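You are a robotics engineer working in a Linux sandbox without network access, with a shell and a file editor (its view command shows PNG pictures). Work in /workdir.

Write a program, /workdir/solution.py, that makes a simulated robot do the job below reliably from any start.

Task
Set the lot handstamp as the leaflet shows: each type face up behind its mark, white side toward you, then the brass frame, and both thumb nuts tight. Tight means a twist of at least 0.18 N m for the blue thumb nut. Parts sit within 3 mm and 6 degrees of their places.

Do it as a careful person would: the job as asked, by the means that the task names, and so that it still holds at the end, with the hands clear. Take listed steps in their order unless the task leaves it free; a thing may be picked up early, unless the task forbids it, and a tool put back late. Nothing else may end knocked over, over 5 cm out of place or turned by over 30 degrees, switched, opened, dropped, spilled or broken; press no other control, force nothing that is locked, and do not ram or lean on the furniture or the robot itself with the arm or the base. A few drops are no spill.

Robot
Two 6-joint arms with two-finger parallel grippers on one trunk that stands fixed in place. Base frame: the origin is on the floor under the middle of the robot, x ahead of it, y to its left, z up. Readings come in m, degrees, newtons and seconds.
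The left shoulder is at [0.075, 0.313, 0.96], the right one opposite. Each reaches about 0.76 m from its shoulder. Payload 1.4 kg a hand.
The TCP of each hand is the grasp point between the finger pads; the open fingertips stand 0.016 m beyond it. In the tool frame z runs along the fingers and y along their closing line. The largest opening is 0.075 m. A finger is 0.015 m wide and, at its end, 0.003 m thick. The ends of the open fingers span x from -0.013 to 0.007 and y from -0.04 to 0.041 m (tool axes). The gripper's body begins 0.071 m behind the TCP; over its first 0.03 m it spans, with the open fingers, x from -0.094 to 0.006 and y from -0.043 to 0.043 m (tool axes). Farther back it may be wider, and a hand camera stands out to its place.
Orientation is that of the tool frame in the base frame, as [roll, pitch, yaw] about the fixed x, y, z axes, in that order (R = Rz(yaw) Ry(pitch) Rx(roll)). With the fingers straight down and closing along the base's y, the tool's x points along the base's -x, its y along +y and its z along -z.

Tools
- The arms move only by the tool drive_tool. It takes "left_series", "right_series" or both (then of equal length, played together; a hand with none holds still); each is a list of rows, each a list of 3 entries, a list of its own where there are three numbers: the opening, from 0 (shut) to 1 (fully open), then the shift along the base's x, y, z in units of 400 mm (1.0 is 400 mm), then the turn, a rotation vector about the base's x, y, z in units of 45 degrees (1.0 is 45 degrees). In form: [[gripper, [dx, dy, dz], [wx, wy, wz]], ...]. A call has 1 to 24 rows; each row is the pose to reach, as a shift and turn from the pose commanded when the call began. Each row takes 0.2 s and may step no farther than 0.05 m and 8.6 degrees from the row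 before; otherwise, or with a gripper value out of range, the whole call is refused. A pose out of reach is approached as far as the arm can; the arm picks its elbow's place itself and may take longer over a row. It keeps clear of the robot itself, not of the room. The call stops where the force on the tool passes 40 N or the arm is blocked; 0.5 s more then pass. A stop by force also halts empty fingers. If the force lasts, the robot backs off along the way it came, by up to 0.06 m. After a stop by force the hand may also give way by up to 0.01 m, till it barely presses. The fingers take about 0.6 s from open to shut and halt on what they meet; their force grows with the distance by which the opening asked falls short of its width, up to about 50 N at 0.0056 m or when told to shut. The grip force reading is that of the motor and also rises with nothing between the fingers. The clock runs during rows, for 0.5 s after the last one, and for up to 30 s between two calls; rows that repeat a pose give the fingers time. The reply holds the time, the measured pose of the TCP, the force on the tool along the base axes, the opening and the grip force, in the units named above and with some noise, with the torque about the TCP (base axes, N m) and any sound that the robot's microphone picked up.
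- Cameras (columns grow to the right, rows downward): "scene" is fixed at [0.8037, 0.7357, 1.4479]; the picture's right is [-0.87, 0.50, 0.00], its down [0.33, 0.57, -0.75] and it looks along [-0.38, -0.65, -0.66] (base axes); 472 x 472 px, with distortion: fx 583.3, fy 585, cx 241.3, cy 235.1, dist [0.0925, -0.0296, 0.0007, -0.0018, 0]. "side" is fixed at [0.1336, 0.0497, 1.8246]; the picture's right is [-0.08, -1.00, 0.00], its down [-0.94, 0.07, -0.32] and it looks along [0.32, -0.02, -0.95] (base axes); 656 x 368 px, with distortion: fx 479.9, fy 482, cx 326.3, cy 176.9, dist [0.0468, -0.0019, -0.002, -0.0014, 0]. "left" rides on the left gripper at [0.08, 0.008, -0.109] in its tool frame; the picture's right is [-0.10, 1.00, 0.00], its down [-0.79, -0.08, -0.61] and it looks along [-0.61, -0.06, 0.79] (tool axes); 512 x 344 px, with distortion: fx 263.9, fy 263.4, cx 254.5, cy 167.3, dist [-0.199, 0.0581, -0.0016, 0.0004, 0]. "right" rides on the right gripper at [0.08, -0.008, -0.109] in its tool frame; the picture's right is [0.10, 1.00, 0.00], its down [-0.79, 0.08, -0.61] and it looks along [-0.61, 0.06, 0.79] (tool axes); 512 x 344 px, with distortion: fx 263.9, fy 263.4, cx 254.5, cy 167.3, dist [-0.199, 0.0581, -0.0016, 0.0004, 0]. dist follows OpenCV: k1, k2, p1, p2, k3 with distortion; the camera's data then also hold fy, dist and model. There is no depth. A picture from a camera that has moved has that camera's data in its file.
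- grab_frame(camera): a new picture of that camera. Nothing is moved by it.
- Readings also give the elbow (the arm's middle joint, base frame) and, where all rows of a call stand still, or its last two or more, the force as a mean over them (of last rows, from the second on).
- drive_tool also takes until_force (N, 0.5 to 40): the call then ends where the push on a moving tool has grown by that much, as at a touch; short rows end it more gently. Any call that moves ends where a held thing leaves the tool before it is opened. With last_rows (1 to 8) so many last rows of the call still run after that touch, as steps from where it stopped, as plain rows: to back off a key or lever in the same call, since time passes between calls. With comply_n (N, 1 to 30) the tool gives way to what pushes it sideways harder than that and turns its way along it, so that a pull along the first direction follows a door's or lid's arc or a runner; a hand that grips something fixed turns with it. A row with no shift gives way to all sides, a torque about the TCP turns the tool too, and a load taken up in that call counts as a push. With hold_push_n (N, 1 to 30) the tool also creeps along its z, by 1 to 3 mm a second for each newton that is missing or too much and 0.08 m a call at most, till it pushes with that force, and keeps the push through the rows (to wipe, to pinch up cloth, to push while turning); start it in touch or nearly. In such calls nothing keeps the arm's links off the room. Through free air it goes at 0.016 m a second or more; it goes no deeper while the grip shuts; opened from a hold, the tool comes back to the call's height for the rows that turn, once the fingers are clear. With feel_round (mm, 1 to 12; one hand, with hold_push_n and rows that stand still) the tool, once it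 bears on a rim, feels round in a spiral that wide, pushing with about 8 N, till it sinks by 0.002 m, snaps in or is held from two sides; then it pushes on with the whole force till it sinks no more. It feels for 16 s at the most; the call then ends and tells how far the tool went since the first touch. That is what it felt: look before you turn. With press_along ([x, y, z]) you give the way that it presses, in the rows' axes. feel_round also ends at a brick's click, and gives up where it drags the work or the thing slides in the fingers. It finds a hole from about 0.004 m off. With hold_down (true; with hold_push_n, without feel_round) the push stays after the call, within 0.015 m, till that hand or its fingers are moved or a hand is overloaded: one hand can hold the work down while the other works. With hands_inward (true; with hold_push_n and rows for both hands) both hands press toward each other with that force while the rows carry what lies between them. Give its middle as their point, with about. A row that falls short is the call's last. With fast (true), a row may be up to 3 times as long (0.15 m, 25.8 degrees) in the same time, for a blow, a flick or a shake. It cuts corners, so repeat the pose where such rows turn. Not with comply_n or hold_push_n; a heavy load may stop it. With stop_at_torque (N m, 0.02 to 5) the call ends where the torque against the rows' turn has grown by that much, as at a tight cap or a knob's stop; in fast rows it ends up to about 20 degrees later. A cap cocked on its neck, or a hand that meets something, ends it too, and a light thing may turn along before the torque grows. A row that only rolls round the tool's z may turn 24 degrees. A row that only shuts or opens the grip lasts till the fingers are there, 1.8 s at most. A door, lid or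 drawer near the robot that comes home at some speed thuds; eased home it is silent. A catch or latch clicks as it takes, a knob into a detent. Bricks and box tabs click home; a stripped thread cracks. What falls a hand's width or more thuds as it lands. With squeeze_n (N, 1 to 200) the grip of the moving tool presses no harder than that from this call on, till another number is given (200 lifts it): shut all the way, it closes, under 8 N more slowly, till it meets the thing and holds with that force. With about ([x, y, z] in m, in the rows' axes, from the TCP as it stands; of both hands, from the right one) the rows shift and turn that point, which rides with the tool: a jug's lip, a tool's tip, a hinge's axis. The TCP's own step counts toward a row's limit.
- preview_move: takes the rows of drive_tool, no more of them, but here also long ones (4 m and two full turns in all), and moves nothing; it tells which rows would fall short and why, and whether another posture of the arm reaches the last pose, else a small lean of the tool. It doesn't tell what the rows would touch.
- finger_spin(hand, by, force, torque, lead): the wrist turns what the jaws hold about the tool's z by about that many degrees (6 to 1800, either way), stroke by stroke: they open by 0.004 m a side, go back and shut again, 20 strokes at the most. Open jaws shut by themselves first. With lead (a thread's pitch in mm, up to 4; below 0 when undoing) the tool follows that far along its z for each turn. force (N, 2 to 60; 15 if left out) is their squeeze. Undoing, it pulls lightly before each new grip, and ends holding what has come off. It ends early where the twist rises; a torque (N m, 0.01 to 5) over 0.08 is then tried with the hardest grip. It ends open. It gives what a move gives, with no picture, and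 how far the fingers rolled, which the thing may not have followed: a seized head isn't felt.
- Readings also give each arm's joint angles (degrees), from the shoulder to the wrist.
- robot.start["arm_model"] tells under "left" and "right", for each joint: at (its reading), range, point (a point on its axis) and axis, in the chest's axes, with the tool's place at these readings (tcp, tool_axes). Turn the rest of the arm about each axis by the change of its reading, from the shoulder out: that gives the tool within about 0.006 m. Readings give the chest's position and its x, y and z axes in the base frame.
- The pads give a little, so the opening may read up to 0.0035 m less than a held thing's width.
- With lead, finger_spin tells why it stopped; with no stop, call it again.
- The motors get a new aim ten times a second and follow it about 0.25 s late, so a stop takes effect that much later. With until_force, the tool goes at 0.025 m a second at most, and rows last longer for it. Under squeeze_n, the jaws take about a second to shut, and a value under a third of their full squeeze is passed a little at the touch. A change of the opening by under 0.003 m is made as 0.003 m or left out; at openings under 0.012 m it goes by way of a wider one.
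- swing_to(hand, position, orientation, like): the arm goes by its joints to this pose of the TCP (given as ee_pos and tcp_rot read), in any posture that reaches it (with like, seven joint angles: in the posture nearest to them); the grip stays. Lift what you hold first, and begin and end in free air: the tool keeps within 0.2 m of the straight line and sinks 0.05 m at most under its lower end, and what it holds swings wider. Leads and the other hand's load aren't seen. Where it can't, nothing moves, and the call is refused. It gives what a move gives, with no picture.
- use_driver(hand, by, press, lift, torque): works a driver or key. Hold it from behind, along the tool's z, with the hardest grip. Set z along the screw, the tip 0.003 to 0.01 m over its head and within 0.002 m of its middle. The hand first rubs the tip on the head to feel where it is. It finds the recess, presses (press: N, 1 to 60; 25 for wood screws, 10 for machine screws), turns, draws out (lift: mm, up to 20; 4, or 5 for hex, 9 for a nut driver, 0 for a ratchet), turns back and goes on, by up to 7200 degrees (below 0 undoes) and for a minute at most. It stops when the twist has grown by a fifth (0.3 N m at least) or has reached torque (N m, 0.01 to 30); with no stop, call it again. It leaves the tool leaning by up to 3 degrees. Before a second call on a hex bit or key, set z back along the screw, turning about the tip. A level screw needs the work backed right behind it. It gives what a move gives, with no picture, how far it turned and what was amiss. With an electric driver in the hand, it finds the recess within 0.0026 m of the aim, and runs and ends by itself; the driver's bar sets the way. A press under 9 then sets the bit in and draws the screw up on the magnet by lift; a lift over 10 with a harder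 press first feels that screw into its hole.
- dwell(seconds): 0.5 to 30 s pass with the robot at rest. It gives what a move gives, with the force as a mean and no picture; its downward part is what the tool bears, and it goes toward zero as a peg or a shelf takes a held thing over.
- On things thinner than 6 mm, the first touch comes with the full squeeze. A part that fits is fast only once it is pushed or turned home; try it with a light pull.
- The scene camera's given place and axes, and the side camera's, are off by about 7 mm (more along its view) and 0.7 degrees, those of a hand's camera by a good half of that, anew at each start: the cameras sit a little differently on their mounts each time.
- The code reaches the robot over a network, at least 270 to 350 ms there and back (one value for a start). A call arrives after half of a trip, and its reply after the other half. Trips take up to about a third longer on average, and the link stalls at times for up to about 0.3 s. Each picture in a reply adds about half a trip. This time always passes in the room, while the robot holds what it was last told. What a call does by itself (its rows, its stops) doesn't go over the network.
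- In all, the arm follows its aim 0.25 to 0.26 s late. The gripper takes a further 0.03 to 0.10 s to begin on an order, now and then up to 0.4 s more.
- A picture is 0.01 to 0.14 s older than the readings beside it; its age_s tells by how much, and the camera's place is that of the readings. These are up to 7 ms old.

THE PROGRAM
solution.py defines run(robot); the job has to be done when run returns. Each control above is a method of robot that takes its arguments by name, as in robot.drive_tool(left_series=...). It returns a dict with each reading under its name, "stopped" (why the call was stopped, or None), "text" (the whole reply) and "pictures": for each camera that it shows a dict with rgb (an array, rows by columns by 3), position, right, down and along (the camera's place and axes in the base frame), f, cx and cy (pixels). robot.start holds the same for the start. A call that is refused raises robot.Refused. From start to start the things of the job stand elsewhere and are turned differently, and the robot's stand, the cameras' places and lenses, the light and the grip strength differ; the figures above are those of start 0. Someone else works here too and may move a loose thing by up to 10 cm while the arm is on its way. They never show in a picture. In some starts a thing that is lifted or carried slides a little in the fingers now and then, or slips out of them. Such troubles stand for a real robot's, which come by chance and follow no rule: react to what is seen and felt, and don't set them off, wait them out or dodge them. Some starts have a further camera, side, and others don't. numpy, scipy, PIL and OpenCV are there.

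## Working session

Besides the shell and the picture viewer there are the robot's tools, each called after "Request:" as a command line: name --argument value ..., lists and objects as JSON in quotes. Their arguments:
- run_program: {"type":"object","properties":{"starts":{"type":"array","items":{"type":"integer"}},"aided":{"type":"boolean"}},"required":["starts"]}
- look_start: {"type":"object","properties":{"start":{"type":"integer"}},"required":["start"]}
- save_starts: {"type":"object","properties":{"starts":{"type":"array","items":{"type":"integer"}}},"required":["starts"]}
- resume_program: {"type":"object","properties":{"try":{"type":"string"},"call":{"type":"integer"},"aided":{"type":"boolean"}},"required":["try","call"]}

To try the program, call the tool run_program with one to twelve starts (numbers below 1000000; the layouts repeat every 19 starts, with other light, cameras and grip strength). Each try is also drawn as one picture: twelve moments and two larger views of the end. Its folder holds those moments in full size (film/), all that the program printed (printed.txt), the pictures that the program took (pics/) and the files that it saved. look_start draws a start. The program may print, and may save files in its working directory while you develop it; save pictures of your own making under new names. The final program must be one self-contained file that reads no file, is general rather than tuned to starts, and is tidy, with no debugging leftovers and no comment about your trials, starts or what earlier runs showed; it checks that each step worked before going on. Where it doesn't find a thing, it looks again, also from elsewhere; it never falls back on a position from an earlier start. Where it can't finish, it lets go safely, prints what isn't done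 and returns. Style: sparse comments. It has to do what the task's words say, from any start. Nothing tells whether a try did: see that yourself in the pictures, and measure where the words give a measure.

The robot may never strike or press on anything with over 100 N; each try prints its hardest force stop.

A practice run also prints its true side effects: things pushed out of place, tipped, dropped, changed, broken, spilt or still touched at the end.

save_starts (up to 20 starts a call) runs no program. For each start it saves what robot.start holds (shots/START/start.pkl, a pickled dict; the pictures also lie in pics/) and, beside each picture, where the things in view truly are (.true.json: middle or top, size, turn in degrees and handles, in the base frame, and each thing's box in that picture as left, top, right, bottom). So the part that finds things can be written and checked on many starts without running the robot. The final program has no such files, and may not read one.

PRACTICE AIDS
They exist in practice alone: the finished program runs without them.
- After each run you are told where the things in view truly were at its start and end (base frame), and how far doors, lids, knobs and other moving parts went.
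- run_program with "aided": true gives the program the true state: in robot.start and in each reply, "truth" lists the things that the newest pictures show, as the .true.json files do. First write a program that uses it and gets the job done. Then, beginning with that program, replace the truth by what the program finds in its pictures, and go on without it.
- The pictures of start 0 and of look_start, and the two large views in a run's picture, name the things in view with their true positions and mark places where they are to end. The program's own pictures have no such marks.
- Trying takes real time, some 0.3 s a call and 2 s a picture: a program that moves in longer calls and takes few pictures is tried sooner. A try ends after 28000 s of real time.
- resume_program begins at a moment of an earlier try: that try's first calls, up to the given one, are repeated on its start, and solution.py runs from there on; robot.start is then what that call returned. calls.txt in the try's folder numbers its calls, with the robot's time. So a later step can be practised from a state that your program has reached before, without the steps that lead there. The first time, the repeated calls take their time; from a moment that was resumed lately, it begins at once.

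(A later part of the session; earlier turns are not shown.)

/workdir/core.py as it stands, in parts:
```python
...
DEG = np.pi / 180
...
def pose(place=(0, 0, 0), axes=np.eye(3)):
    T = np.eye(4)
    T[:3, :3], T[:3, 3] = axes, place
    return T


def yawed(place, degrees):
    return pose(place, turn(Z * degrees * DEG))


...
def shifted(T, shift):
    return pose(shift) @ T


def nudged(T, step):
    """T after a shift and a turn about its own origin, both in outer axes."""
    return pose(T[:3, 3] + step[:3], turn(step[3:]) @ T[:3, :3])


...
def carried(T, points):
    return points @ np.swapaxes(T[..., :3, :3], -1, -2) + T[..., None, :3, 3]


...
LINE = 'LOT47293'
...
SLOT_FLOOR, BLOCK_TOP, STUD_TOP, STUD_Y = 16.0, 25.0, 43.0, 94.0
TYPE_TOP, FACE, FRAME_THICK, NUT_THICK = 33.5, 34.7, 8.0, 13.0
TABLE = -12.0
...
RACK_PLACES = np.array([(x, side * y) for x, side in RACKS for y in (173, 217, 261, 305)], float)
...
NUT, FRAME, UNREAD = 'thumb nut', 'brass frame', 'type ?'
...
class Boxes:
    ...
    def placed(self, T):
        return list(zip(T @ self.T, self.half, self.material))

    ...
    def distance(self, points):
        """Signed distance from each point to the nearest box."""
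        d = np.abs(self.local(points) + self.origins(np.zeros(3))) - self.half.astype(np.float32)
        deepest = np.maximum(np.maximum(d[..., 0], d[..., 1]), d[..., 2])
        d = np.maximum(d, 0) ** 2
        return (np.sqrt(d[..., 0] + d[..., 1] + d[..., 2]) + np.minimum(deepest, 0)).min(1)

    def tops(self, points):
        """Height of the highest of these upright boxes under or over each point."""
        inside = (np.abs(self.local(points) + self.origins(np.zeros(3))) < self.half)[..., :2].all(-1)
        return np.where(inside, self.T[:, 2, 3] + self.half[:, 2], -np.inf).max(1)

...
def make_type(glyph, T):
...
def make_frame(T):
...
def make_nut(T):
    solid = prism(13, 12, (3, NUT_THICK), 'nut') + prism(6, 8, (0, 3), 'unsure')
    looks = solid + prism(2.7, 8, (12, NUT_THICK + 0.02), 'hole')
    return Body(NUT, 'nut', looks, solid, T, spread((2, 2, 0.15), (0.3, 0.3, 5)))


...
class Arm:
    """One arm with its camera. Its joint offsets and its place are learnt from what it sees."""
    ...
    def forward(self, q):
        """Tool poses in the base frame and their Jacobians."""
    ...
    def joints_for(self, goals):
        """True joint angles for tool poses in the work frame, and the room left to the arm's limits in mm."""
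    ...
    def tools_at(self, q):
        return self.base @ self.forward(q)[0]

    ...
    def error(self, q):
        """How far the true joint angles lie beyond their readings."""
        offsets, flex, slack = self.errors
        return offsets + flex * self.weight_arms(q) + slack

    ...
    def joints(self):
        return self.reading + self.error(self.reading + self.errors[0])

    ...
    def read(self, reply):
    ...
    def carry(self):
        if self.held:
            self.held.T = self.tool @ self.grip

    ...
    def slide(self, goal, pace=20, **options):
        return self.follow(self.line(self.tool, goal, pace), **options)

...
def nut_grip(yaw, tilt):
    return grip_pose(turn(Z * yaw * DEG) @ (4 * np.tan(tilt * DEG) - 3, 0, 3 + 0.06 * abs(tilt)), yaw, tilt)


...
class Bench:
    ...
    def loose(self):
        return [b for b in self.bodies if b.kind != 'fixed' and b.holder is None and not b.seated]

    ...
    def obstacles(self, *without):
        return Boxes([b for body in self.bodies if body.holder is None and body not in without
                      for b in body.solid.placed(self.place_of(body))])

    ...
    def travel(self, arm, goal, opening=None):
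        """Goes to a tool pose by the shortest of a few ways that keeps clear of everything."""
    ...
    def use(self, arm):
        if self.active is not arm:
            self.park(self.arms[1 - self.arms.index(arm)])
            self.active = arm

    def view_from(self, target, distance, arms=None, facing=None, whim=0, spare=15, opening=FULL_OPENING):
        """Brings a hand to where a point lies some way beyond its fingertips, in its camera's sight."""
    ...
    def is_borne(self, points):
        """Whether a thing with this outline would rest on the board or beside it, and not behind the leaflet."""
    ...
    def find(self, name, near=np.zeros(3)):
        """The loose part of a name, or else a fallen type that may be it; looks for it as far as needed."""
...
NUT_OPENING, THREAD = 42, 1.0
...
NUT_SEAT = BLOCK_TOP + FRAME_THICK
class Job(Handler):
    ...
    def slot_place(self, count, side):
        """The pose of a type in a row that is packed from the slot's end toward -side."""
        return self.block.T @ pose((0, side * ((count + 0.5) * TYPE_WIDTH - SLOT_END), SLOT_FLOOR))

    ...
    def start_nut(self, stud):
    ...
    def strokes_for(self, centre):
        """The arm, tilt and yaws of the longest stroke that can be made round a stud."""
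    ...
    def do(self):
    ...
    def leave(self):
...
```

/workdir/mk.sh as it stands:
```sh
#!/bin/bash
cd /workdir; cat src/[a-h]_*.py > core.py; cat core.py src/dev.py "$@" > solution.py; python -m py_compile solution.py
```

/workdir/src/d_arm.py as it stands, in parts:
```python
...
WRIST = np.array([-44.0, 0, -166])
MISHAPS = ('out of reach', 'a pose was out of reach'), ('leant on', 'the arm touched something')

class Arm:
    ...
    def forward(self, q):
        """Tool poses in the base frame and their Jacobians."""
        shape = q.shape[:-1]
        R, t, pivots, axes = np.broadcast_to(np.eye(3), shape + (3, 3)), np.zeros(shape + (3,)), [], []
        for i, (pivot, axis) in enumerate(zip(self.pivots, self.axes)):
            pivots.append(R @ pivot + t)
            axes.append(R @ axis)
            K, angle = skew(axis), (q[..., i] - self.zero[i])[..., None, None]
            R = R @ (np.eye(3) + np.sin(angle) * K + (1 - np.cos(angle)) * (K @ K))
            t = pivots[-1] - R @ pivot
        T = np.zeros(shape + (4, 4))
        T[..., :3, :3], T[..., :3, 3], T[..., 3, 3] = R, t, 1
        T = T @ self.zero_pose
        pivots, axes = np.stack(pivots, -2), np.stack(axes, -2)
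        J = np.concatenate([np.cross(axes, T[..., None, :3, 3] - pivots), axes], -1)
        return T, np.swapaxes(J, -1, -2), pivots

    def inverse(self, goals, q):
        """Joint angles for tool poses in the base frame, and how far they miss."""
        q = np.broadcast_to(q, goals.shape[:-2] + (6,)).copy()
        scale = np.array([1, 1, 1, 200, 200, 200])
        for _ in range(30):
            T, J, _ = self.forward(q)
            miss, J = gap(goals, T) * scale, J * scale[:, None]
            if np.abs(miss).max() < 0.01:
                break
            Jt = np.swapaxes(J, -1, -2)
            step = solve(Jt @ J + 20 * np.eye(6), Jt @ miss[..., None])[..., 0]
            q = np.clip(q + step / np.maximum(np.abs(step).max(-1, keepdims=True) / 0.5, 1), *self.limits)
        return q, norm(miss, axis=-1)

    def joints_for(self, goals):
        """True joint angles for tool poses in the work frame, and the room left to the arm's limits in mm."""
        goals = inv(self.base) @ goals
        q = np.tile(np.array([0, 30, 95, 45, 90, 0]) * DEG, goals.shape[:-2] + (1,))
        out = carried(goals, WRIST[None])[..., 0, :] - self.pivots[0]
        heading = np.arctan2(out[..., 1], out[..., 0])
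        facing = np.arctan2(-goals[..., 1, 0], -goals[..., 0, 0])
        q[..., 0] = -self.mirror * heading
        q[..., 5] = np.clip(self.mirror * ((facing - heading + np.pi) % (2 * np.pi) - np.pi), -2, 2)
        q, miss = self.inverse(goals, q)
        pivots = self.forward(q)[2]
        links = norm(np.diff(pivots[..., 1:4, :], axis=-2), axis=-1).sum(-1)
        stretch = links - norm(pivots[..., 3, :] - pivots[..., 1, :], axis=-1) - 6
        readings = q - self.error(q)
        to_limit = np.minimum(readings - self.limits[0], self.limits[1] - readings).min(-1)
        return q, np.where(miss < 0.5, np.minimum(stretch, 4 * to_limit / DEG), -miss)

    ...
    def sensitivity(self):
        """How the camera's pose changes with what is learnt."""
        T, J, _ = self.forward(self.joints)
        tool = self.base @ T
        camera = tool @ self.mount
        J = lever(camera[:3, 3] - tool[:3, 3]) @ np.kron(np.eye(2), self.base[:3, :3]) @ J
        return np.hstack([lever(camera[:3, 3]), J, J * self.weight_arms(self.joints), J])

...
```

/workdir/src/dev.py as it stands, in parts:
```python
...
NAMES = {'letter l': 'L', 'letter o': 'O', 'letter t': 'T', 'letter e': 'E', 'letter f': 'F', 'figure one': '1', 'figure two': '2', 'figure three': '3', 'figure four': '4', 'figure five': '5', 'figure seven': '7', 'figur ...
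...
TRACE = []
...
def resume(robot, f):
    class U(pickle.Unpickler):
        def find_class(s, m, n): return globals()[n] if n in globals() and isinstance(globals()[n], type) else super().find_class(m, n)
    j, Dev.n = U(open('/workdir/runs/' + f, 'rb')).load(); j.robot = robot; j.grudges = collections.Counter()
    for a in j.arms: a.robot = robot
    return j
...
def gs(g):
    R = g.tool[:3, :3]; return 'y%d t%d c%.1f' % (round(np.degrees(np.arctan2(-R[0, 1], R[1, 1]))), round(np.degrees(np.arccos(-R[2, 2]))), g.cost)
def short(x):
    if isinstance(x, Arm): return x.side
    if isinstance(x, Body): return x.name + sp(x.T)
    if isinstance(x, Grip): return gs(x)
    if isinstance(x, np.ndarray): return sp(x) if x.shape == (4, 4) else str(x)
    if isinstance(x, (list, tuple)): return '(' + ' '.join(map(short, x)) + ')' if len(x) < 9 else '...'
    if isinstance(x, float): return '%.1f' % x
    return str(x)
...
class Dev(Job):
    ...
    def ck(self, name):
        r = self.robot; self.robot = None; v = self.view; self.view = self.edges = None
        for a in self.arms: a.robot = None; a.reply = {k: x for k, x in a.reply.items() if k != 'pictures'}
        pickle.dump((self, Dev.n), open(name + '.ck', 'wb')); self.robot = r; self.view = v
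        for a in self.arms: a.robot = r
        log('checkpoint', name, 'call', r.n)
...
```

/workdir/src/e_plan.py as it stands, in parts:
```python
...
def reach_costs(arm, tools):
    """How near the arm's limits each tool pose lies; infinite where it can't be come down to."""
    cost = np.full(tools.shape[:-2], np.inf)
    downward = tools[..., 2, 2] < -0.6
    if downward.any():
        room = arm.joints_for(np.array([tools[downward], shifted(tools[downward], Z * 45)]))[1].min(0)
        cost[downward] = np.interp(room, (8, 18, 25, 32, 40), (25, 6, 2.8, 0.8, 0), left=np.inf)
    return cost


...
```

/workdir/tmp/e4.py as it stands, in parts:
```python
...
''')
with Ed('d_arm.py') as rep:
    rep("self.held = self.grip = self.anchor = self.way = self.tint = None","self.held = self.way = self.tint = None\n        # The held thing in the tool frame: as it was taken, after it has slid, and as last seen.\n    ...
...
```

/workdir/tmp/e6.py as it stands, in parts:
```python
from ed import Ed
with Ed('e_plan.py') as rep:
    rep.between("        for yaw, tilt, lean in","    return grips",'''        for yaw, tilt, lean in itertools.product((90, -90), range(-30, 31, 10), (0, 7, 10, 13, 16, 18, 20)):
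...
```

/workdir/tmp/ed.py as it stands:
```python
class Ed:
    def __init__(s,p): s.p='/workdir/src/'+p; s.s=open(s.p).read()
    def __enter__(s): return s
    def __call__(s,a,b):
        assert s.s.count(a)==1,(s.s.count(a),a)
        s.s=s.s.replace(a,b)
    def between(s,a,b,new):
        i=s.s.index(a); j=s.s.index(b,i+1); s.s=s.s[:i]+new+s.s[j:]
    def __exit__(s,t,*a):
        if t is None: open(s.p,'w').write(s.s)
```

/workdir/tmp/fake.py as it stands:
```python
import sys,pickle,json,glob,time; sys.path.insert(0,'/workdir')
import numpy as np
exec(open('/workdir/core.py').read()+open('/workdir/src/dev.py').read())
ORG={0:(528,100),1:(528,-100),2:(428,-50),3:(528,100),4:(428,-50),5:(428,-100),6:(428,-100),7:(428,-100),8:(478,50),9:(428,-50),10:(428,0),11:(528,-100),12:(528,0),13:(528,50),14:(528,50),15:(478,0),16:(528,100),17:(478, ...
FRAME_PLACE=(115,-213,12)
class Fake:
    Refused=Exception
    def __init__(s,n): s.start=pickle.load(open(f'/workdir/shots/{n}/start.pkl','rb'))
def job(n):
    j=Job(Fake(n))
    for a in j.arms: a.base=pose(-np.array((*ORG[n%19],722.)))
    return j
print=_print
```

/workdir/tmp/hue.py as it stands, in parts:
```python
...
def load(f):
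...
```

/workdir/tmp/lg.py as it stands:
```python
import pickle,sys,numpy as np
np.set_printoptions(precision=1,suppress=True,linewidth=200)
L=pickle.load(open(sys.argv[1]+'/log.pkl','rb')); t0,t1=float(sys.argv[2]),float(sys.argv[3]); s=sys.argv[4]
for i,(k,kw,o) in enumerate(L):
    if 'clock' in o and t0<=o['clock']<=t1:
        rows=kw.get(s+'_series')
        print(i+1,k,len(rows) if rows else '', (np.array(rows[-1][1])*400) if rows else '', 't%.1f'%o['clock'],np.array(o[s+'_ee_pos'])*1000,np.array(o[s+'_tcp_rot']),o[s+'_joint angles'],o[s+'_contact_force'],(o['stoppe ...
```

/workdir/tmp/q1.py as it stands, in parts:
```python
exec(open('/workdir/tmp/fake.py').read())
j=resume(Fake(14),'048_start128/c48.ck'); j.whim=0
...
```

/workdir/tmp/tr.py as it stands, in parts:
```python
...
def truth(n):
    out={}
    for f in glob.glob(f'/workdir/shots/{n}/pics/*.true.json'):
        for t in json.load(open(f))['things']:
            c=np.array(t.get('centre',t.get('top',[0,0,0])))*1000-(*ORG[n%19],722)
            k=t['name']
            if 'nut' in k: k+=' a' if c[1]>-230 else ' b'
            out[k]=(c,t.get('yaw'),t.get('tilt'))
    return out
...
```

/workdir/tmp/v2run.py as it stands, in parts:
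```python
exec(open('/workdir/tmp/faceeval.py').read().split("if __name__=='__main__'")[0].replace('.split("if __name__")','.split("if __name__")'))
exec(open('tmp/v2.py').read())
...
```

```bash
cd /workdir && cat > tmp/dry.py <<'E'
exec(open('/workdir/tmp/fake.py').read())
import copy
CK=[f[5:] for f in sorted(glob.glob('runs/0[34]*/c2[0-9].ck'))]
def things(n):
    out={}
    for f in glob.glob(f'shots/{n}/pics/*.true.json'):
        for t in json.load(open(f))['things']: out[(t['name'],tuple(t['centre']))]=t
    return list(out.values())
def k_follow(self,path,opening=None,**k):
    for q in path: 
        room=self.joints_for(self.tools_at(q))[1] if False else 0
    DRY['bend']=min(DRY['bend'],path[:,2].min()/DEG); DRY['rows']+=len(path)
    DRY['lim']=min(DRY['lim'],np.minimum(path-self.error(path)-self.limits[0],self.limits[1]-path+self.error(path)).min()/DEG)
    self.reading=self.aim=path[-1]-self.error(path[-1])
    if opening is not None: self.opening=self.asked=opening
    self.carry(); return True
def k_open(self,o,rows=2,**k):
    self.asked=o; self.opening=o or (self.way.width if self.held else DRY['width']); return True
Arm.follow=k_follow; Arm.set_opening=k_open; Arm.aim_anew=lambda s:None; Arm.unload=lambda s:setattr(s,'burden',0)
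DRY={}
class Dry(Job):
    def look(s,arm):
        s.found={b:(50,.9) for b in s.bodies}
    def take_stock(s,arm,*a):
        s.look(arm)
        for b in s.loose(): b.sure=True
    def pick(s,arm,body,grip):
        DRY['width']=grip.width; DRY['log'].append('%s%s %s'%(body.name.split()[-1],arm.side[0],gs(grip))); super().pick(arm,body,grip)
    def put(s,arm,spot):
        b=arm.held; super().put(arm,spot); b.T=nudged(spot,np.r_[s.rng.normal(0,1.5,2),0,0,0,s.rng.normal(0,1.5*DEG)]); DRY['puts']+=1
    def work(s,arm,poses,pace):
        super().work(arm,poses,pace); T=s.slot_place(len(s.line),s.side); arm.slide(T@inv(arm.grip)); DRY['seatbend']=min(DRY['seatbend'],arm.joints[2]/DEG)
    def offset(s,b): return 0.
    def ease_down(s,arm,goal,ledges):
        T=s.block.T@goal@inv(arm.grip); s.travel(arm,shifted(T,Z*(ledges[0][0]+23))); arm.slide(T)
    def fit_nut(s,stud):
        if stud not in s.nuts: s.start_nut(stud)
        seat=np.array([0,stud,NUT_SEAT]); arm,tilt,first,last=s.strokes_for(seat); s.use(arm); DRY['log'].append('stroke%s%d/%d'%(arm.side[0],tilt,first-last))
        T=pose(seat)@nut_grip(first,tilt); s.travel(arm,shifted(T,Z*36),NUT_OPENING); arm.slide(T); s.tight.add(stud); arm.slide(shifted(T,Z*35))
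    def survey(s):
        for arm in s.arms:
            rack=np.r_[RACK_PLACES[RACK_PLACES[:,1]*arm.mirror>0].mean(0),FACE]
            s.view_from(rack-30*arm.mirror*Y,150,[arm],spare=40,opening=30); s.view_from(rack,70,[arm])
        s.find(FRAME); s.view_from(BLOCK_TOP*Z,60)
def dry(n,seed,move=0):
    rng=np.random.default_rng(seed); ck=CK[seed%len(CK)]; m=int(ck.split('start')[1].split('/')[0])%19
    old=resume(Fake(m),ck); j=Dry(Fake(n)); j.rng=rng; org=np.array((*ORG[n%19],722.))
    for a,o in zip(j.arms,old.arms):
        a.base=pose(np.array((*ORG[m],722.))-org)@o.base; a.errors=o.errors.copy(); a.mount=o.mount
    for t in things(n):
        c=np.array(t['centre'])*1000-org; nm=t['name']
        if nm.endswith(' type'): b=make_type(NAMES[nm[:-5]],yawed((*c[:2],0),t['yaw']+90))
        elif 'nut' in nm: b=make_nut(yawed((*c[:2],0),rng.uniform(0,30)))
        elif 'frame' in nm and 'brass' in nm: b=make_frame(yawed((*c[:2],12),0))
        else: continue
        b.T=nudged(b.T,np.r_[rng.normal(0,.5,2),0,0,0,rng.normal(0,1*DEG)]); j.bodies.append(b)
    have=[b.name for b in j.bodies]
    for g,p in zip('L2E9473',RACK_PLACES):
        if 'type '+g not in have: j.bodies.append(make_type(g,pose((*p,0))))
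    if FRAME not in have: j.bodies.append(make_frame(yawed(FRAME_PLACE,0)))
    moved=[]
    for _ in range(move):
        b=rng.choice([b for b in j.loose() if b.kind!='type' or b.name[-1] in LINE])
        for _ in range(200):
            d=rng.uniform(-100,100,2); 
            if not 30<norm(d)<100: continue
            T=b.T.copy(); T[:2,3]+=d; ok=False
            for z in (0,TABLE):
                T[2,3]=z; pts=carried(T,b.outline); tops=Boxes(j.board.solid.placed(pose())).tops(pts)
                if abs(tops-z).max()<.1 and j.is_borne(pts) and j.obstacles(b).distance(pts[pts[:,2]>z+2.5]+3*Z).min()>4: ok=True; break
            if ok: b.T=T.copy(); moved.append(short(b)); break
    DRY.update(bend=99,lim=99,seatbend=99,rows=0,puts=0,log=[]); TRACE.clear(); t=time.process_time(); out=[]
    global print; print=lambda *a: out.append(' '.join(map(str,a)))
    try: j.do(); j.leave()
    except Trouble as e: out.append('STOPPED %s'%e)
    print=_print
    print(n,ORG[n%19],'seed',seed,'side',j.side,'puts',DRY['puts'],'rows',DRY['rows'],'bend %.0f seat %.0f lim %.1f cpu %.0f'%(DRY['bend'],DRY['seatbend'],DRY['lim'],time.process_time()-t),*moved,*collections.Counter(out).items(),flush=True)
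    if V: print('   ',' | '.join(DRY['log']))
    return j
V=0
if __name__=='__main__':
    V=int(sys.argv[1]); move=int(sys.argv[2]); s0=int(sys.argv[3])
    for i,n in enumerate(map(int,sys.argv[4:])): dry(n,s0+i,move)
E
export OMP_NUM_THREADS=1 OPENBLAS_NUM_THREADS=1; (timeout 550 python tmp/dry.py 1 0 0 0 3 16 1 11 12 > tmp/d1.txt 2>&1 &) ; timeout 550 python tmp/dry.py 1 0 20 13 14 8 15 2 5 10 > tmp/d2.txt 2>&1; sleep 20; cat tmp/d1.txt tmp/d2.txt
```

```text
Traceback (most recent call last):
  File "/workdir/tmp/dry.py", line 83, in <module>
    for i,n in enumerate(map(int,sys.argv[4:])): dry(n,s0+i,move)
                                                 ~~~^^^^^^^^^^^^^
  File "/workdir/tmp/dry.py", line 49, in dry
    a.base=pose(np.array((*ORG[m],722.))-org)@o.base; a.errors=o.errors.copy(); a.mount=o.mount
                                                               ^^^^^^^^
AttributeError: 'Arm' object has no attribute 'errors'. Did you mean: 'error'?
13 (528, 50) seed 20 side 1 puts 9 rows 1944 bend 53 seat 64 lim 6.2 cpu 39
    Ll y90 t0 c0.0 | Ll y90 t40 c3.3 | Or y180 t0 c0.0 | Ol y90 t40 c5.2 | Tr y0 t0 c0.0 | Tl y90 t40 c5.2 | 4l y0 t20 c0.8 | 4l y90 t35 c4.4 | 7l y0 t20 c0.8 | 7l y90 t35 c4.4 | 2l y-90 t45 c6.1 | 9l y-90 t0 c0.0 | 9l y90 t35 c4.4 | 3l y0 t20 c0.8 | 3l y90 t30 c2.9 | framer y90 t36 c8.5 | framel y90 t20 c0.8 | nutr y120 t0 c0.0 | nutl y90 t10 c0.2 | strokel40/150 | nutr y-90 t20 c0.8 | stroker40/120
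14 (528, 50) seed 21 side 1 puts 8 rows 1879 bend 50 seat 64 lim 4.0 cpu 37
    Ll y0 t0 c0.0 | Lr y-90 t30 c1.9 | Or y0 t0 c0.0 | Ol y90 t30 c3.8 | Tr y0 t0 c0.0 | Tl y90 t30 c3.8 | 4l y-90 t40 c5.2 | 7l y0 t20 c0.8 | 7l y90 t30 c2.9 | 2l y-90 t45 c6.1 | 9l y-90 t0 c0.0 | 9l y90 t25 c2.3 | 3l y0 t20 c0.8 | 3l y90 t25 c2.3 | framer y90 t28 c7.5 | framel y90 t20 c0.8 | nutr y0 t20 c0.8 | nutl y90 t10 c0.2 | strokel20/150 | nutr y-90 t20 c0.8 | stroker40/130
8 (478, 50) seed 22 side -1 puts 2 rows 1372 bend 59 seat 72 lim 9.5 cpu 17
    3l y90 t0 c0.0 | 3l y-90 t10 c0.2 | 9l y-90 t20 c1.8 | 2l y-90 t20 c1.8 | 7l y-90 t20 c1.8 | 4l y-90 t25 c3.2 | Tr y90 t35 c4.4 | Or y90 t30 c3.8 | Ll y-90 t30 c3.8 | framer y90 t16 c4.5 | framel y-90 t10 c0.2 | nutr y60 t40 c3.3 | strokel10/170 | nutr y150 t10 c0.2 | stroker10/170
15 (478, 0) seed 23 side -1 puts 2 rows 1217 bend 57 seat 70 lim 9.8 cpu 17
    3l y-90 t0 c0.0 | 3l y-90 t20 c0.8 | 9l y-90 t20 c1.8 | 2l y-90 t25 c3.2 | 7l y-90 t30 c3.8 | 4l y-90 t30 c3.8 | Tr y90 t30 c3.8 | Or y90 t30 c3.8 | Lr y90 t45 c6.1 | framer y-90 t10 c3.3 | framer y90 t20 c0.8 | nutr y30 t30 c1.9 | strokel10/170 | nutr y120 t0 c0.0 | stroker10/170
2 (428, -50) seed 24 side 1 puts 3 rows 1416 bend 59 seat 72 lim 9.5 cpu 24
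    Lr y90 t25 c1.3 | Or y90 t0 c0.2 | Tr y90 t0 c0.2 | 4l y-90 t30 c3.8 | 7l y90 t0 c0.0 | 7r y90 t0 c0.2 | 2l y-90 t30 c3.8 | 9l y-90 t0 c0.0 | 9r y90 t10 c1.2 | 3l y90 t0 c0.0 | 3r y90 t10 c1.2 | framer y90 t0 c0.0 | nutr y150 t10 c0.2 | strokel10/170 | nutr y90 t0 c0.0 | stroker10/170
5 (428, -100) seed 25 side 1 puts 3 rows 1424 bend 59 seat 74 lim 12.2 cpu 27
    Lr y90 t10 c0.2 | Or y90 t0 c0.2 | Tr y90 t0 c0.2 | 4r y90 t25 c3.2 | 7l y-90 t0 c0.0 | 7r y90 t0 c0.2 | 2r y90 t25 c3.2 | 9l y-90 t0 c0.0 | 9r y90 t0 c0.2 | 3l y-90 t0 c0.0 | 3r y90 t0 c0.2 | framer y90 t0 c0.0 | nutr y150 t0 c0.0 | stroker10/170 | nutr y90 t0 c0.0 | stroker10/170
10 (428, 0) seed 26 side -1 puts 0 rows 1151 bend 59 seat 72 lim 15.5 cpu 15
    3l y-90 t0 c0.0 | 9l y-90 t10 c1.2 | 2l y-90 t10 c1.2 | 7l y-90 t10 c1.2 | 4l y-90 t20 c1.8 | Tr y90 t30 c3.8 | Or y90 t30 c3.8 | Ll y-90 t25 c3.2 | framer y90 t10 c0.2 | nutr y60 t20 c0.8 | strokel10/170 | nutr y90 t0 c0.0 | stroker10/170
```

```bash
cd /workdir && cat > tmp/q2.py <<'E'
exec(open('/workdir/tmp/fake.py').read())
j=job(11); a=j.arms[1]
for e in (10,15,20,25,30,35,40,45,50,55,60,65):
    p=a.forward(np.array([0,30,e,45,90,0])*DEG)[2]
    print(e, '%.1f'%(norm(np.diff(p[1:4],axis=0),axis=1).sum()-norm(p[3]-p[1])),end=' | ')
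E
python tmp/q2.py; echo; python tmp/lg.py runs/039_start125 780 812 right; python tmp/lg.py runs/044_start125 790 856 right
```

```text
10 0.3 | 15 0.0 | 20 0.8 | 25 2.5 | 30 5.2 | 35 8.8 | 40 13.4 | 45 19.0 | 50 25.6 | 55 33.0 | 60 41.4 | 65 50.7 | 
363 drive_tool 4 [ 5.9  2.7 57.6] t781.2 [463.4 -96.5 799.9] [-178.7   13.4  -93.8] [27.5, 45.6, 0.0, 81.3, 44.9, 79.2, -57.8] [-0.2, 0.0, -0.9] 
365 drive_tool 14 [56.1 26.1  2.3] t785.6 [539.1 -57.2 821.6] [-177.9   14.   -94.3] [27.5, 71.3, 0.0, 27.4, 72.0, 79.3, -57.1] [-3.3, -1.4, 0.5] 
367 dwell   t787.5 [528.1 -60.7 796.7] [179.   12.8 -95. ] [27.4, 72.2, 0.0, 31.2, 70.5, 78.7, -57.1] [-10.4, -5.3, -2.3] 
369 dwell   t789.3 [525.9 -62.1 794.1] [178.5  12.5 -95.1] [27.4, 72.2, 0.0, 31.8, 70.5, 78.7, -57.1] [-13.0, -5.6, -2.4] 
371 drive_tool 2 [ 11.6   2.2 -14.3] t791.9 [523.8 -68.1 777.4] [177.7  10.6 -94.9] [27.3, 74.1, 0.0, 31.9, 70.3, 79.8, -57.6] [3.4, 1.5, -0.7] 
372 drive_tool 3 [0. 0. 0.] t793.4 [528.4 -65.9 787.1] [179.2  11.5 -94.6] [27.3, 72.5, 0.0, 32.8, 69.2, 79.8, -57.6] [-1.4, -0.1, -0.7] 
373 drive_tool 8 [-0.9 -0.3 25. ] t796.0 [537.5 -61.4 798. ] [-178.8   12.6  -94.3] [27.4, 73.2, 0.0, 29.0, 70.1, 80.0, -57.6] [0.8, 0.3, -0.7] stopped in row 8 (right hand): the arm was blocked; the comm
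374 swing_to   t797.0 [535.5 -62.3 796.9] [-179.1   12.4  -94.3] [27.4, 72.4, 0.0, 30.8, 69.4, 79.9, -57.6] [-0.1, 0.0, 0.0] 
375 drive_tool 3 [0. 0. 0.] t798.5 [535.4 -62.1 796.7] [-179.1   12.4  -94.3] [27.4, 72.5, 0.0, 30.7, 69.4, 79.9, -57.6] [-0.8, -0.6, -1.0] 
376 drive_tool 8 [ 6.1  2.8 40.3] t800.8 [535.6 -61.4 795.6] [-179.    12.5  -94.3] [27.5, 72.2, 0.0, 31.6, 68.7, 80.0, -57.4] [1.6, 1.1, 0.0] stopped in row 8 (right hand): the arm was blocked; the comm
377 swing_to   t801.8 [533.6 -62.4 783.7] [-179.9   12.   -94.5] [27.4, 73.7, 0.0, 31.2, 68.6, 79.9, -57.5] [1.5, 1.1, -1.4] 
378 drive_tool 3 [0. 0. 0.] t803.3 [532.8 -63.  788.9] [-179.7   12.1  -94.5] [27.4, 72.6, 0.0, 32.4, 68.3, 79.9, -57.4] [0.7, 0.2, -0.1] 
379 drive_tool 8 [-0.7 -0.8 33.5] t805.8 [528.9 -65.1 789.3] [179.3  11.4 -94.8] [27.4, 72.8, 0.0, 31.8, 69.9, 80.0, -57.4] [-3.4, -1.9, 1.7] stopped in row 8 (right hand): the arm was blocked; the comm
380 swing_to   t806.9 [526.8 -65.8 784.2] [178.8  11.1 -94.8] [27.5, 73.2, 0.0, 32.0, 69.8, 80.0, -57.4] [1.8, 0.3, -0.1] 
381 drive_tool 3 [0. 0. 0.] t808.3 [526.3 -66.  783.2] [178.7  11.  -94.9] [27.5, 73.2, 0.0, 32.3, 69.7, 80.0, -57.4] [2.5, 0.6, -0.6] 
382 drive_tool 7 [ 2.4  0.9 29.5] t810.8 [534.8 -61.7 796.7] [-179.2   12.3  -94.6] [27.4, 72.4, 0.0, 30.8, 69.5, 80.0, -57.3] [-0.8, -0.5, 1.6] stopped in row 7 (right hand): the arm was blocked; the comm
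383 swing_to   t811.8 [532.2 -63.5 789.7] [-180.    11.8  -94.8] [27.4, 73.0, 0.0, 31.1, 69.5, 80.0, -57.3] [-1.1, 0.2, -0.3] 
4 drive_tool 6 [ 145.4 -122.    23.2] t791.5 [ 482.6 -648.4  960.6] [179.6  30.1 140.2] [-39.6, 49.2, 0.0, 41.3, 59.4, 89.7, 0.2] [-3.5, 2.1, -1.8] 
5 drive_tool 5 [ 20.2 -17.  -37.7] t793.5 [ 504.1 -668.2  926.7] [179.6  30.7 140. ] [-39.8, 59.5, 0.0, 30.1, 59.7, 89.7, 0.2] [-2.3, 2.5, -0.2] 
6 dwell   t796.3 [ 504.3 -668.4  926.9] [179.6  30.8 140. ] [-39.8, 59.5, 0.0, 29.9, 59.8, 89.7, 0.2] [-1.4, 1.9, -1.1] 
7 drive_tool 5 [ 18.5 -15.6   8.7] t798.2 [ 521.5 -683.3  933.1] [179.6  35.3 140.1] [-39.8, 63.7, 0.0, 22.1, 58.8, 89.7, 0.1] [-2.1, 1.8, -0.8] 
8 dwell   t801.0 [ 522.2 -684.   937. ] [179.7  35.9 140.1] [-39.8, 63.7, 0.0, 21.4, 59.0, 89.7, 0.1] [-1.2, 1.6, -0.7] 
9 swing_to   t802.0 [ 522.  -682.5  929.8] [179.6  34.9 140.1] [-39.7, 64.8, 0.0, 20.5, 59.7, 89.7, 0.1] [1.0, -1.2, -0.4] 
10 drive_tool 9 [-186.8  152.9   -0.8] t804.7 [ 334.6 -533.2  935.3] [-179.6    9.2  140.2] [-40.2, 21.0, 0.0, 88.9, 60.9, 90.3, -0.3] [0.7, -0.7, 0.5] 
11 drive_tool 15 [ 98.  160.6  -0.4] t808.5 [ 430.7 -372.7  934.3] [-177.5   14.1 -132.4] [-10.2, 19.8, 0.0, 90.5, 59.8, 79.5, -56.6] [-0.8, 0.4, 0.4] 
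12 drive_tool 6 [185.9 -32.8  30.2] t810.7 [ 617.9 -403.8  967.2] [-158.8   24.3 -125.6] [-10.1, 49.4, 0.0, 40.9, 59.7, 79.0, -56.9] [-2.7, 1.0, -1.3] 
13 drive_tool 5 [ 26.   -4.6 -37.7] t812.5 [ 643.7 -407.9  928. ] [-158.9   24.3 -125.5] [-10.0, 58.9, 0.0, 32.2, 58.9, 79.0, -56.9] [-4.1, 0.8, -1.2] 
14 dwell   t815.4 [ 646.1 -408.4  934.6] [-157.9   24.7 -125.2] [-10.1, 59.0, 0.0, 30.9, 59.2, 79.0, -56.9] [-1.7, 1.1, -1.2] 
15 drive_tool 5 [23.2 -4.1 10.4] t817.2 [ 646.5 -407.9  885.4] [-162.3   22.8 -126.9] [-10.0, 66.0, 0.0, 27.0, 60.6, 78.9, -56.9] [-17.4, 3.0, -7.3] 
16 dwell   t820.5 [ 635.6 -406.4  858.7] [-166.4   20.7 -128.4] [-10.0, 68.7, 0.0, 26.5, 62.7, 79.1, -56.9] [3.1, -0.8, 0.1] 
17 swing_to   t821.6 [ 635.  -405.1  858.8] [-166.3   20.7 -128.3] [-9.9, 67.9, 0.0, 27.9, 62.0, 79.1, -56.9] [-4.9, 0.1, -1.0] 
18 drive_tool 8 [-202.2   35.9   77.1] t824.1 [ 432.4 -371.8  933.8] [-178.4   13.9 -132.1] [-10.2, 21.0, 0.0, 89.0, 61.2, 79.1, -57.1] [2.2, -0.2, 1.2] 
19 drive_tool 10 [-19.4   8.    0.4] t826.9 [ 415.1 -363.1  936.1] [179.6  10.  170.3] [-10.2, 20.3, 0.0, 89.7, 60.0, 89.5, -0.6] [0.4, -0.7, 0.7] 
20 drive_tool 6 [186.9 -32.9  23.2] t829.0 [ 599.3 -394.5  958.2] [179.6  29.8 169.8] [-10.1, 49.4, 0.0, 41.4, 59.4, 89.6, 0.1] [-3.3, 0.6, -1.3] 
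21 drive_tool 5 [ 26.   -4.6 -37.7] t830.9 [ 628.4 -398.3  923.6] [179.6  30.9 169.9] [-9.9, 58.2, 0.0, 33.3, 57.5, 89.7, 0.1] [-3.7, 1.5, -0.8] 
22 dwell   t833.7 [ 626.9 -398.2  923.6] [179.6  30.6 169.9] [-9.9, 58.2, 0.0, 33.3, 57.9, 89.7, 0.1] [-2.0, 0.3, 0.6] 
23 drive_tool 5 [23.8 -4.2  8.7] t835.6 [ 645.9 -402.3  924.4] [179.7  33.9 169.9] [-10.0, 62.4, 0.0, 26.2, 57.6, 89.8, 0.1] [-8.6, 1.2, -3.2] 
24 dwell   t837.3 [ 614.  -397.2  857.7] [179.9  22.4 170. ] [-10.0, 65.9, 0.0, 31.3, 60.4, 89.9, 0.1] [1.3, -1.2, -0.9] stopped (right hand): the arm was blocked; the commanded pos
25 swing_to   t838.4 [ 617.  -397.4  861.6] [180.   23.1 170. ] [-9.9, 66.1, 0.0, 30.1, 60.6, 90.0, 0.1] [0.9, 0.7, 0.1] 
26 drive_tool 8 [-200.    34.7   78.5] t840.8 [ 414.7 -363.6  934.8] [-179.9    9.2  170.1] [-10.1, 21.0, 0.0, 89.1, 60.7, 90.1, -0.2] [2.4, -1.2, 0.6] 
27 drive_tool 5 [ -65.8 -185.2   -0.4] t842.6 [ 349.6 -548.1  932.4] [-177.7   13.9 -161.7] [-39.7, 20.9, 0.0, 89.5, 60.1, 79.5, -56.9] [1.3, -0.8, 0.1] 
28 drive_tool 6 [ 144.6 -121.3   30.2] t844.7 [ 494.5 -665.3  967.3] [-158.6   24.6 -155.3] [-39.6, 49.0, 0.0, 41.7, 58.9, 78.9, -56.6] [-2.0, 2.3, -3.2] 
29 drive_tool 5 [ 20.2 -17.  -37.7] t846.5 [ 515.3 -684.2  930.8] [-158.3   24.7 -155.1] [-39.8, 59.0, 0.0, 31.7, 58.7, 78.9, -56.8] [-2.4, 2.5, -2.2] 
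30 dwell   t849.4 [ 515.  -684.   930.8] [-158.4   24.7 -155.2] [-39.8, 59.0, 0.0, 31.7, 58.8, 78.9, -56.8] [-2.0, 2.2, -1.0] 
31 drive_tool 5 [ 18.1 -15.1  10.4] t851.2 [ 531.6 -697.8  934.8] [-154.7   26.2 -153.5] [-39.8, 66.0, 0.0, 18.5, 61.2, 78.8, -56.9] [-2.0, 0.4, -0.6] 
32 dwell   t854.0 [ 531.8 -698.1  936.8] [-154.4   26.4 -153.4] [-39.8, 66.0, 0.0, 18.3, 61.2, 78.8, -56.9] [-1.1, 1.1, -0.6] 
33 swing_to   t855.1 [ 532.6 -697.9  939.5] [-154.1   26.5 -153.2] [-39.8, 65.8, 0.0, 18.1, 61.3, 78.7, -56.8] [-0.8, 0.7, 0.1] 
```

```bash
cd /workdir && PYTHONPATH=tmp python - <<'E'
from ed import Ed
with Ed('d_arm.py') as rep:
    rep.between("        pivots = self.forward(q)[2]\n","        readings = q - self.error(q)","")
    rep("np.minimum(stretch, 4 * to_limit / DEG)","np.minimum(2 * (readings[..., 2] - LEAST_BEND), 4 * to_limit) / DEG")
    rep("and the room left to the arm's limits in mm.","and a measure of the room left to the arm's limits.")
    rep("MISHAPS =","# The arm follows badly with its elbow straighter than this.\nLEAST_BEND = 35 * DEG\nMISHAPS =")
    rep("return T, np.swapaxes(J, -1, -2), pivots","return T, np.swapaxes(J, -1, -2)")
    rep("T, J, _ = self.forward(q)","T, J = self.forward(q)")
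    rep("T, J, _ = self.forward(self.joints)","T, J = self.forward(self.joints)")
with Ed('e_plan.py') as rep:
    rep("(25, 6, 2.8, 0.8, 0)","(12, 4.5, 2, 0.7, 0)")
E
grep -n "forward(" src/*.py | grep -v "\[0\]\|\[1\]"; sed -i 's/^CK=.*/CK=[f[5:] for f in sorted(glob.glob("runs\/0[34]*\/c2[0-9].ck")) if f[5:8]>="036"]/' tmp/dry.py
./mk.sh; export OMP_NUM_THREADS=1 OPENBLAS_NUM_THREADS=1; (timeout 550 python tmp/dry.py 1 0 0 0 3 16 1 11 12 > tmp/d1.txt 2>&1 &) ; timeout 550 python tmp/dry.py 1 0 20 13 14 8 15 2 5 10 > tmp/d2.txt 2>&1; sleep 30; cat tmp/d1.txt tmp/d2.txt
```

```text
src/d_arm.py:43:    def forward(self, q):
src/d_arm.py:65:            T, J = self.forward(q)
src/d_arm.py:136:        T, J = self.forward(self.joints)
0 (528, 100) seed 0 side 1 puts 8 rows 1879 bend 46 seat 62 lim 11.1 cpu 31
    Ll y-90 t0 c0.0 | Ll y90 t30 c1.9 | Or y0 t0 c0.0 | Ol y90 t25 c2.3 | Tr y0 t0 c0.0 | Tl y90 t25 c2.3 | 4l y-90 t40 c5.2 | 7l y-90 t0 c0.0 | 7l y90 t20 c1.8 | 2l y90 t10 c1.2 | 9l y-90 t0 c0.0 | 9l y90 t20 c1.8 | 3l y-90 t0 c0.0 | 3l y90 t20 c1.8 | framer y90 t28 c7.5 | framel y90 t10 c0.2 | nutr y30 t20 c0.8 | nutl y90 t0 c0.0 | strokel10/170 | nutr y0 t30 c1.9 | stroker40/130
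3 (528, 100) seed 1 side 1 puts 4 rows 1452 bend 52 seat 66 lim 8.5 cpu 27
    Ll y90 t20 c0.8 | Or y0 t0 c0.0 | Ol y90 t20 c1.8 | Tr y0 t0 c0.0 | Tl y90 t10 c1.2 | 4l y90 t10 c1.2 | 7l y90 t10 c1.2 | 2l y90 t10 c1.2 | 9l y-90 t0 c0.0 | 9l y90 t0 c0.2 | 3l y90 t0 c0.2 | framer y90 t36 c8.5 | framel y90 t0 c0.0 | nutl y30 t40 c3.3 | strokel10/170 | nutr y0 t30 c1.9 | stroker40/120
16 (528, 100) seed 2 side 1 puts 2 rows 1298 bend 47 seat 63 lim 7.0 cpu 26
    Ll y90 t20 c0.8 | Or y0 t0 c0.0 | Ol y90 t10 c1.2 | Tl y-90 t45 c6.1 | 4l y90 t10 c1.2 | 7l y90 t0 c0.2 | 2l y90 t0 c0.2 | 9l y90 t10 c0.5 | 3l y90 t0 c0.2 | framer y90 t36 c8.5 | framel y90 t0 c0.0 | nutl y30 t40 c3.3 | strokel10/170 | nutr y0 t30 c1.9 | stroker40/120
1 (528, -100) seed 3 side -1 puts 5 rows 1731 bend 52 seat 66 lim 6.6 cpu 34
    3l y90 t10 c0.2 | 3r y-90 t25 c1.3 | 9l y0 t0 c0.0 | 9r y-90 t20 c1.8 | 2r y90 t40 c5.2 | 7l y90 t0 c0.0 | 7r y-90 t10 c1.2 | 4l y0 t20 c0.8 | 4r y-90 t10 c1.2 | Tr y-90 t10 c1.2 | Or y-90 t10 c1.2 | Lr y90 t30 c3.8 | framer y90 t18 c6.0 | framer y-90 t10 c0.2 | nutr y150 t20 c0.8 | stroker40/120 | nutr y90 t0 c0.0 | stroker10/170
11 (528, -100) seed 4 side -1 puts 5 rows 1598 bend 54 seat 69 lim 7.2 cpu 39
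13 (528, 50) seed 20 side 1 puts 9 rows 1933 bend 49 seat 63 lim 9.1 cpu 35
    Ll y90 t0 c0.0 | Lr y90 t40 c3.3 | Or y180 t0 c0.0 | Ol y90 t35 c4.4 | Tr y0 t0 c0.0 | Tl y90 t35 c4.4 | 4l y90 t10 c0.2 | 4l y90 t30 c2.9 | 7l y90 t0 c0.0 | 7l y90 t30 c2.9 | 2l y-90 t45 c6.1 | 9l y-90 t0 c0.0 | 9l y90 t25 c2.3 | 3l y0 t20 c0.8 | 3l y90 t25 c2.3 | framer y90 t25 c6.2 | framel y90 t20 c0.8 | nutr y120 t0 c0.0 | nutl y0 t20 c0.8 | strokel20/160 | nutr y150 t10 c0.2 | stroker30/140
14 (528, 50) seed 21 side 1 puts 5 rows 1700 bend 46 seat 61 lim 5.1 cpu 26
    Ll y90 t20 c1.1 | Or y0 t0 c0.0 | Ol y90 t20 c1.8 | Tr y0 t0 c0.0 | Tl y90 t20 c1.8 | 4l y90 t10 c1.2 | 7l y90 t10 c1.2 | 2l y90 t10 c1.2 | 9l y-90 t0 c0.0 | 9l y90 t10 c1.2 | 3l y90 t0 c0.2 | framer y90 t27 c6.8 | framel y90 t10 c0.2 | nutr y30 t20 c0.8 | nutl y90 t0 c0.0 | strokel10/170 | nutr y0 t20 c0.8 | stroker30/140
8 (478, 50) seed 22 side -1 puts 1 rows 1215 bend 52 seat 66 lim 9.6 cpu 14
    3l y90 t0 c0.0 | 9l y-90 t20 c1.8 | 2l y-90 t10 c1.2 | 7l y-90 t10 c1.2 | 4l y-90 t20 c1.8 | Tr y90 t30 c3.8 | Or y90 t30 c3.8 | Ll y-90 t25 c3.2 | framer y90 t14 c3.5 | framel y-90 t10 c0.2 | nutl y-30 t40 c3.3 | strokel10/170 | nutr y120 t0 c0.0 | stroker10/170
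15 (478, 0) seed 23 side -1 puts 2 rows 1227 bend 51 seat 66 lim 11.0 cpu 19
    3l y-90 t0 c0.0 | 3l y-90 t20 c0.8 | 9l y-90 t20 c1.8 | 2l y-90 t20 c1.8 | 7l y-90 t20 c1.8 | 4l y-90 t25 c3.2 | Tr y90 t30 c3.8 | Or y90 t30 c3.8 | Lr y90 t40 c5.2 | framer y-90 t7 c2.3 | framel y-90 t20 c0.8 | nutr y60 t30 c1.9 | strokel10/170 | nutr y90 t0 c0.0 | stroker10/170
2 (428, -50) seed 24 side -1 puts 1 rows 1267 bend 53 seat 67 lim 7.3 cpu 21
    3l y-90 t0 c0.0 | 3r y90 t10 c0.2 | 9l y-90 t20 c1.8 | 2l y-90 t20 c1.8 | 7l y-90 t20 c1.8 | 4l y-90 t25 c3.2 | Tr y-90 t10 c1.2 | Or y-90 t10 c1.2 | Lr y90 t30 c3.8 | framer y90 t0 c0.0 | nutr y150 t0 c0.0 | strokel10/170 | nutr y90 t0 c0.0 | stroker10/170
5 (428, -100) seed 25 side 1 puts 2 rows 1291 bend 52 seat 77 lim 12.2 cpu 23
    Lr y90 t10 c0.2 | Or y90 t0 c0.2 | Tr y90 t0 c0.2 | 4r y90 t20 c1.8 | 7r y90 t30 c3.8 | 2r y90 t20 c1.8 | 9l y-90 t0 c0.0 | 9r y90 t0 c0.2 | 3l y-90 t0 c0.0 | 3r y90 t0 c0.2 | framer y90 t0 c0.0 | nutr y90 t0 c0.0 | stroker10/170 | nutr y90 t0 c0.0 | stroker10/170
10 (428, 0) seed 26 side -1 puts 0 rows 1182 bend 48 seat 63 lim 11.7 cpu 17
    3l y-90 t0 c0.0 | 9l y-90 t10 c1.2 | 2l y-90 t10 c1.2 | 7l y-90 t20 c1.8 | 4l y-90 t20 c1.8 | Tr y90 t30 c3.8 | Or y90 t30 c3.8 | Ll y-90 t25 c3.2 | framer y90 t0 c0.0 | nutr y30 t20 c0.8 | strokel10/170 | nutr y90 t0 c0.0 | stroker10/170
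```

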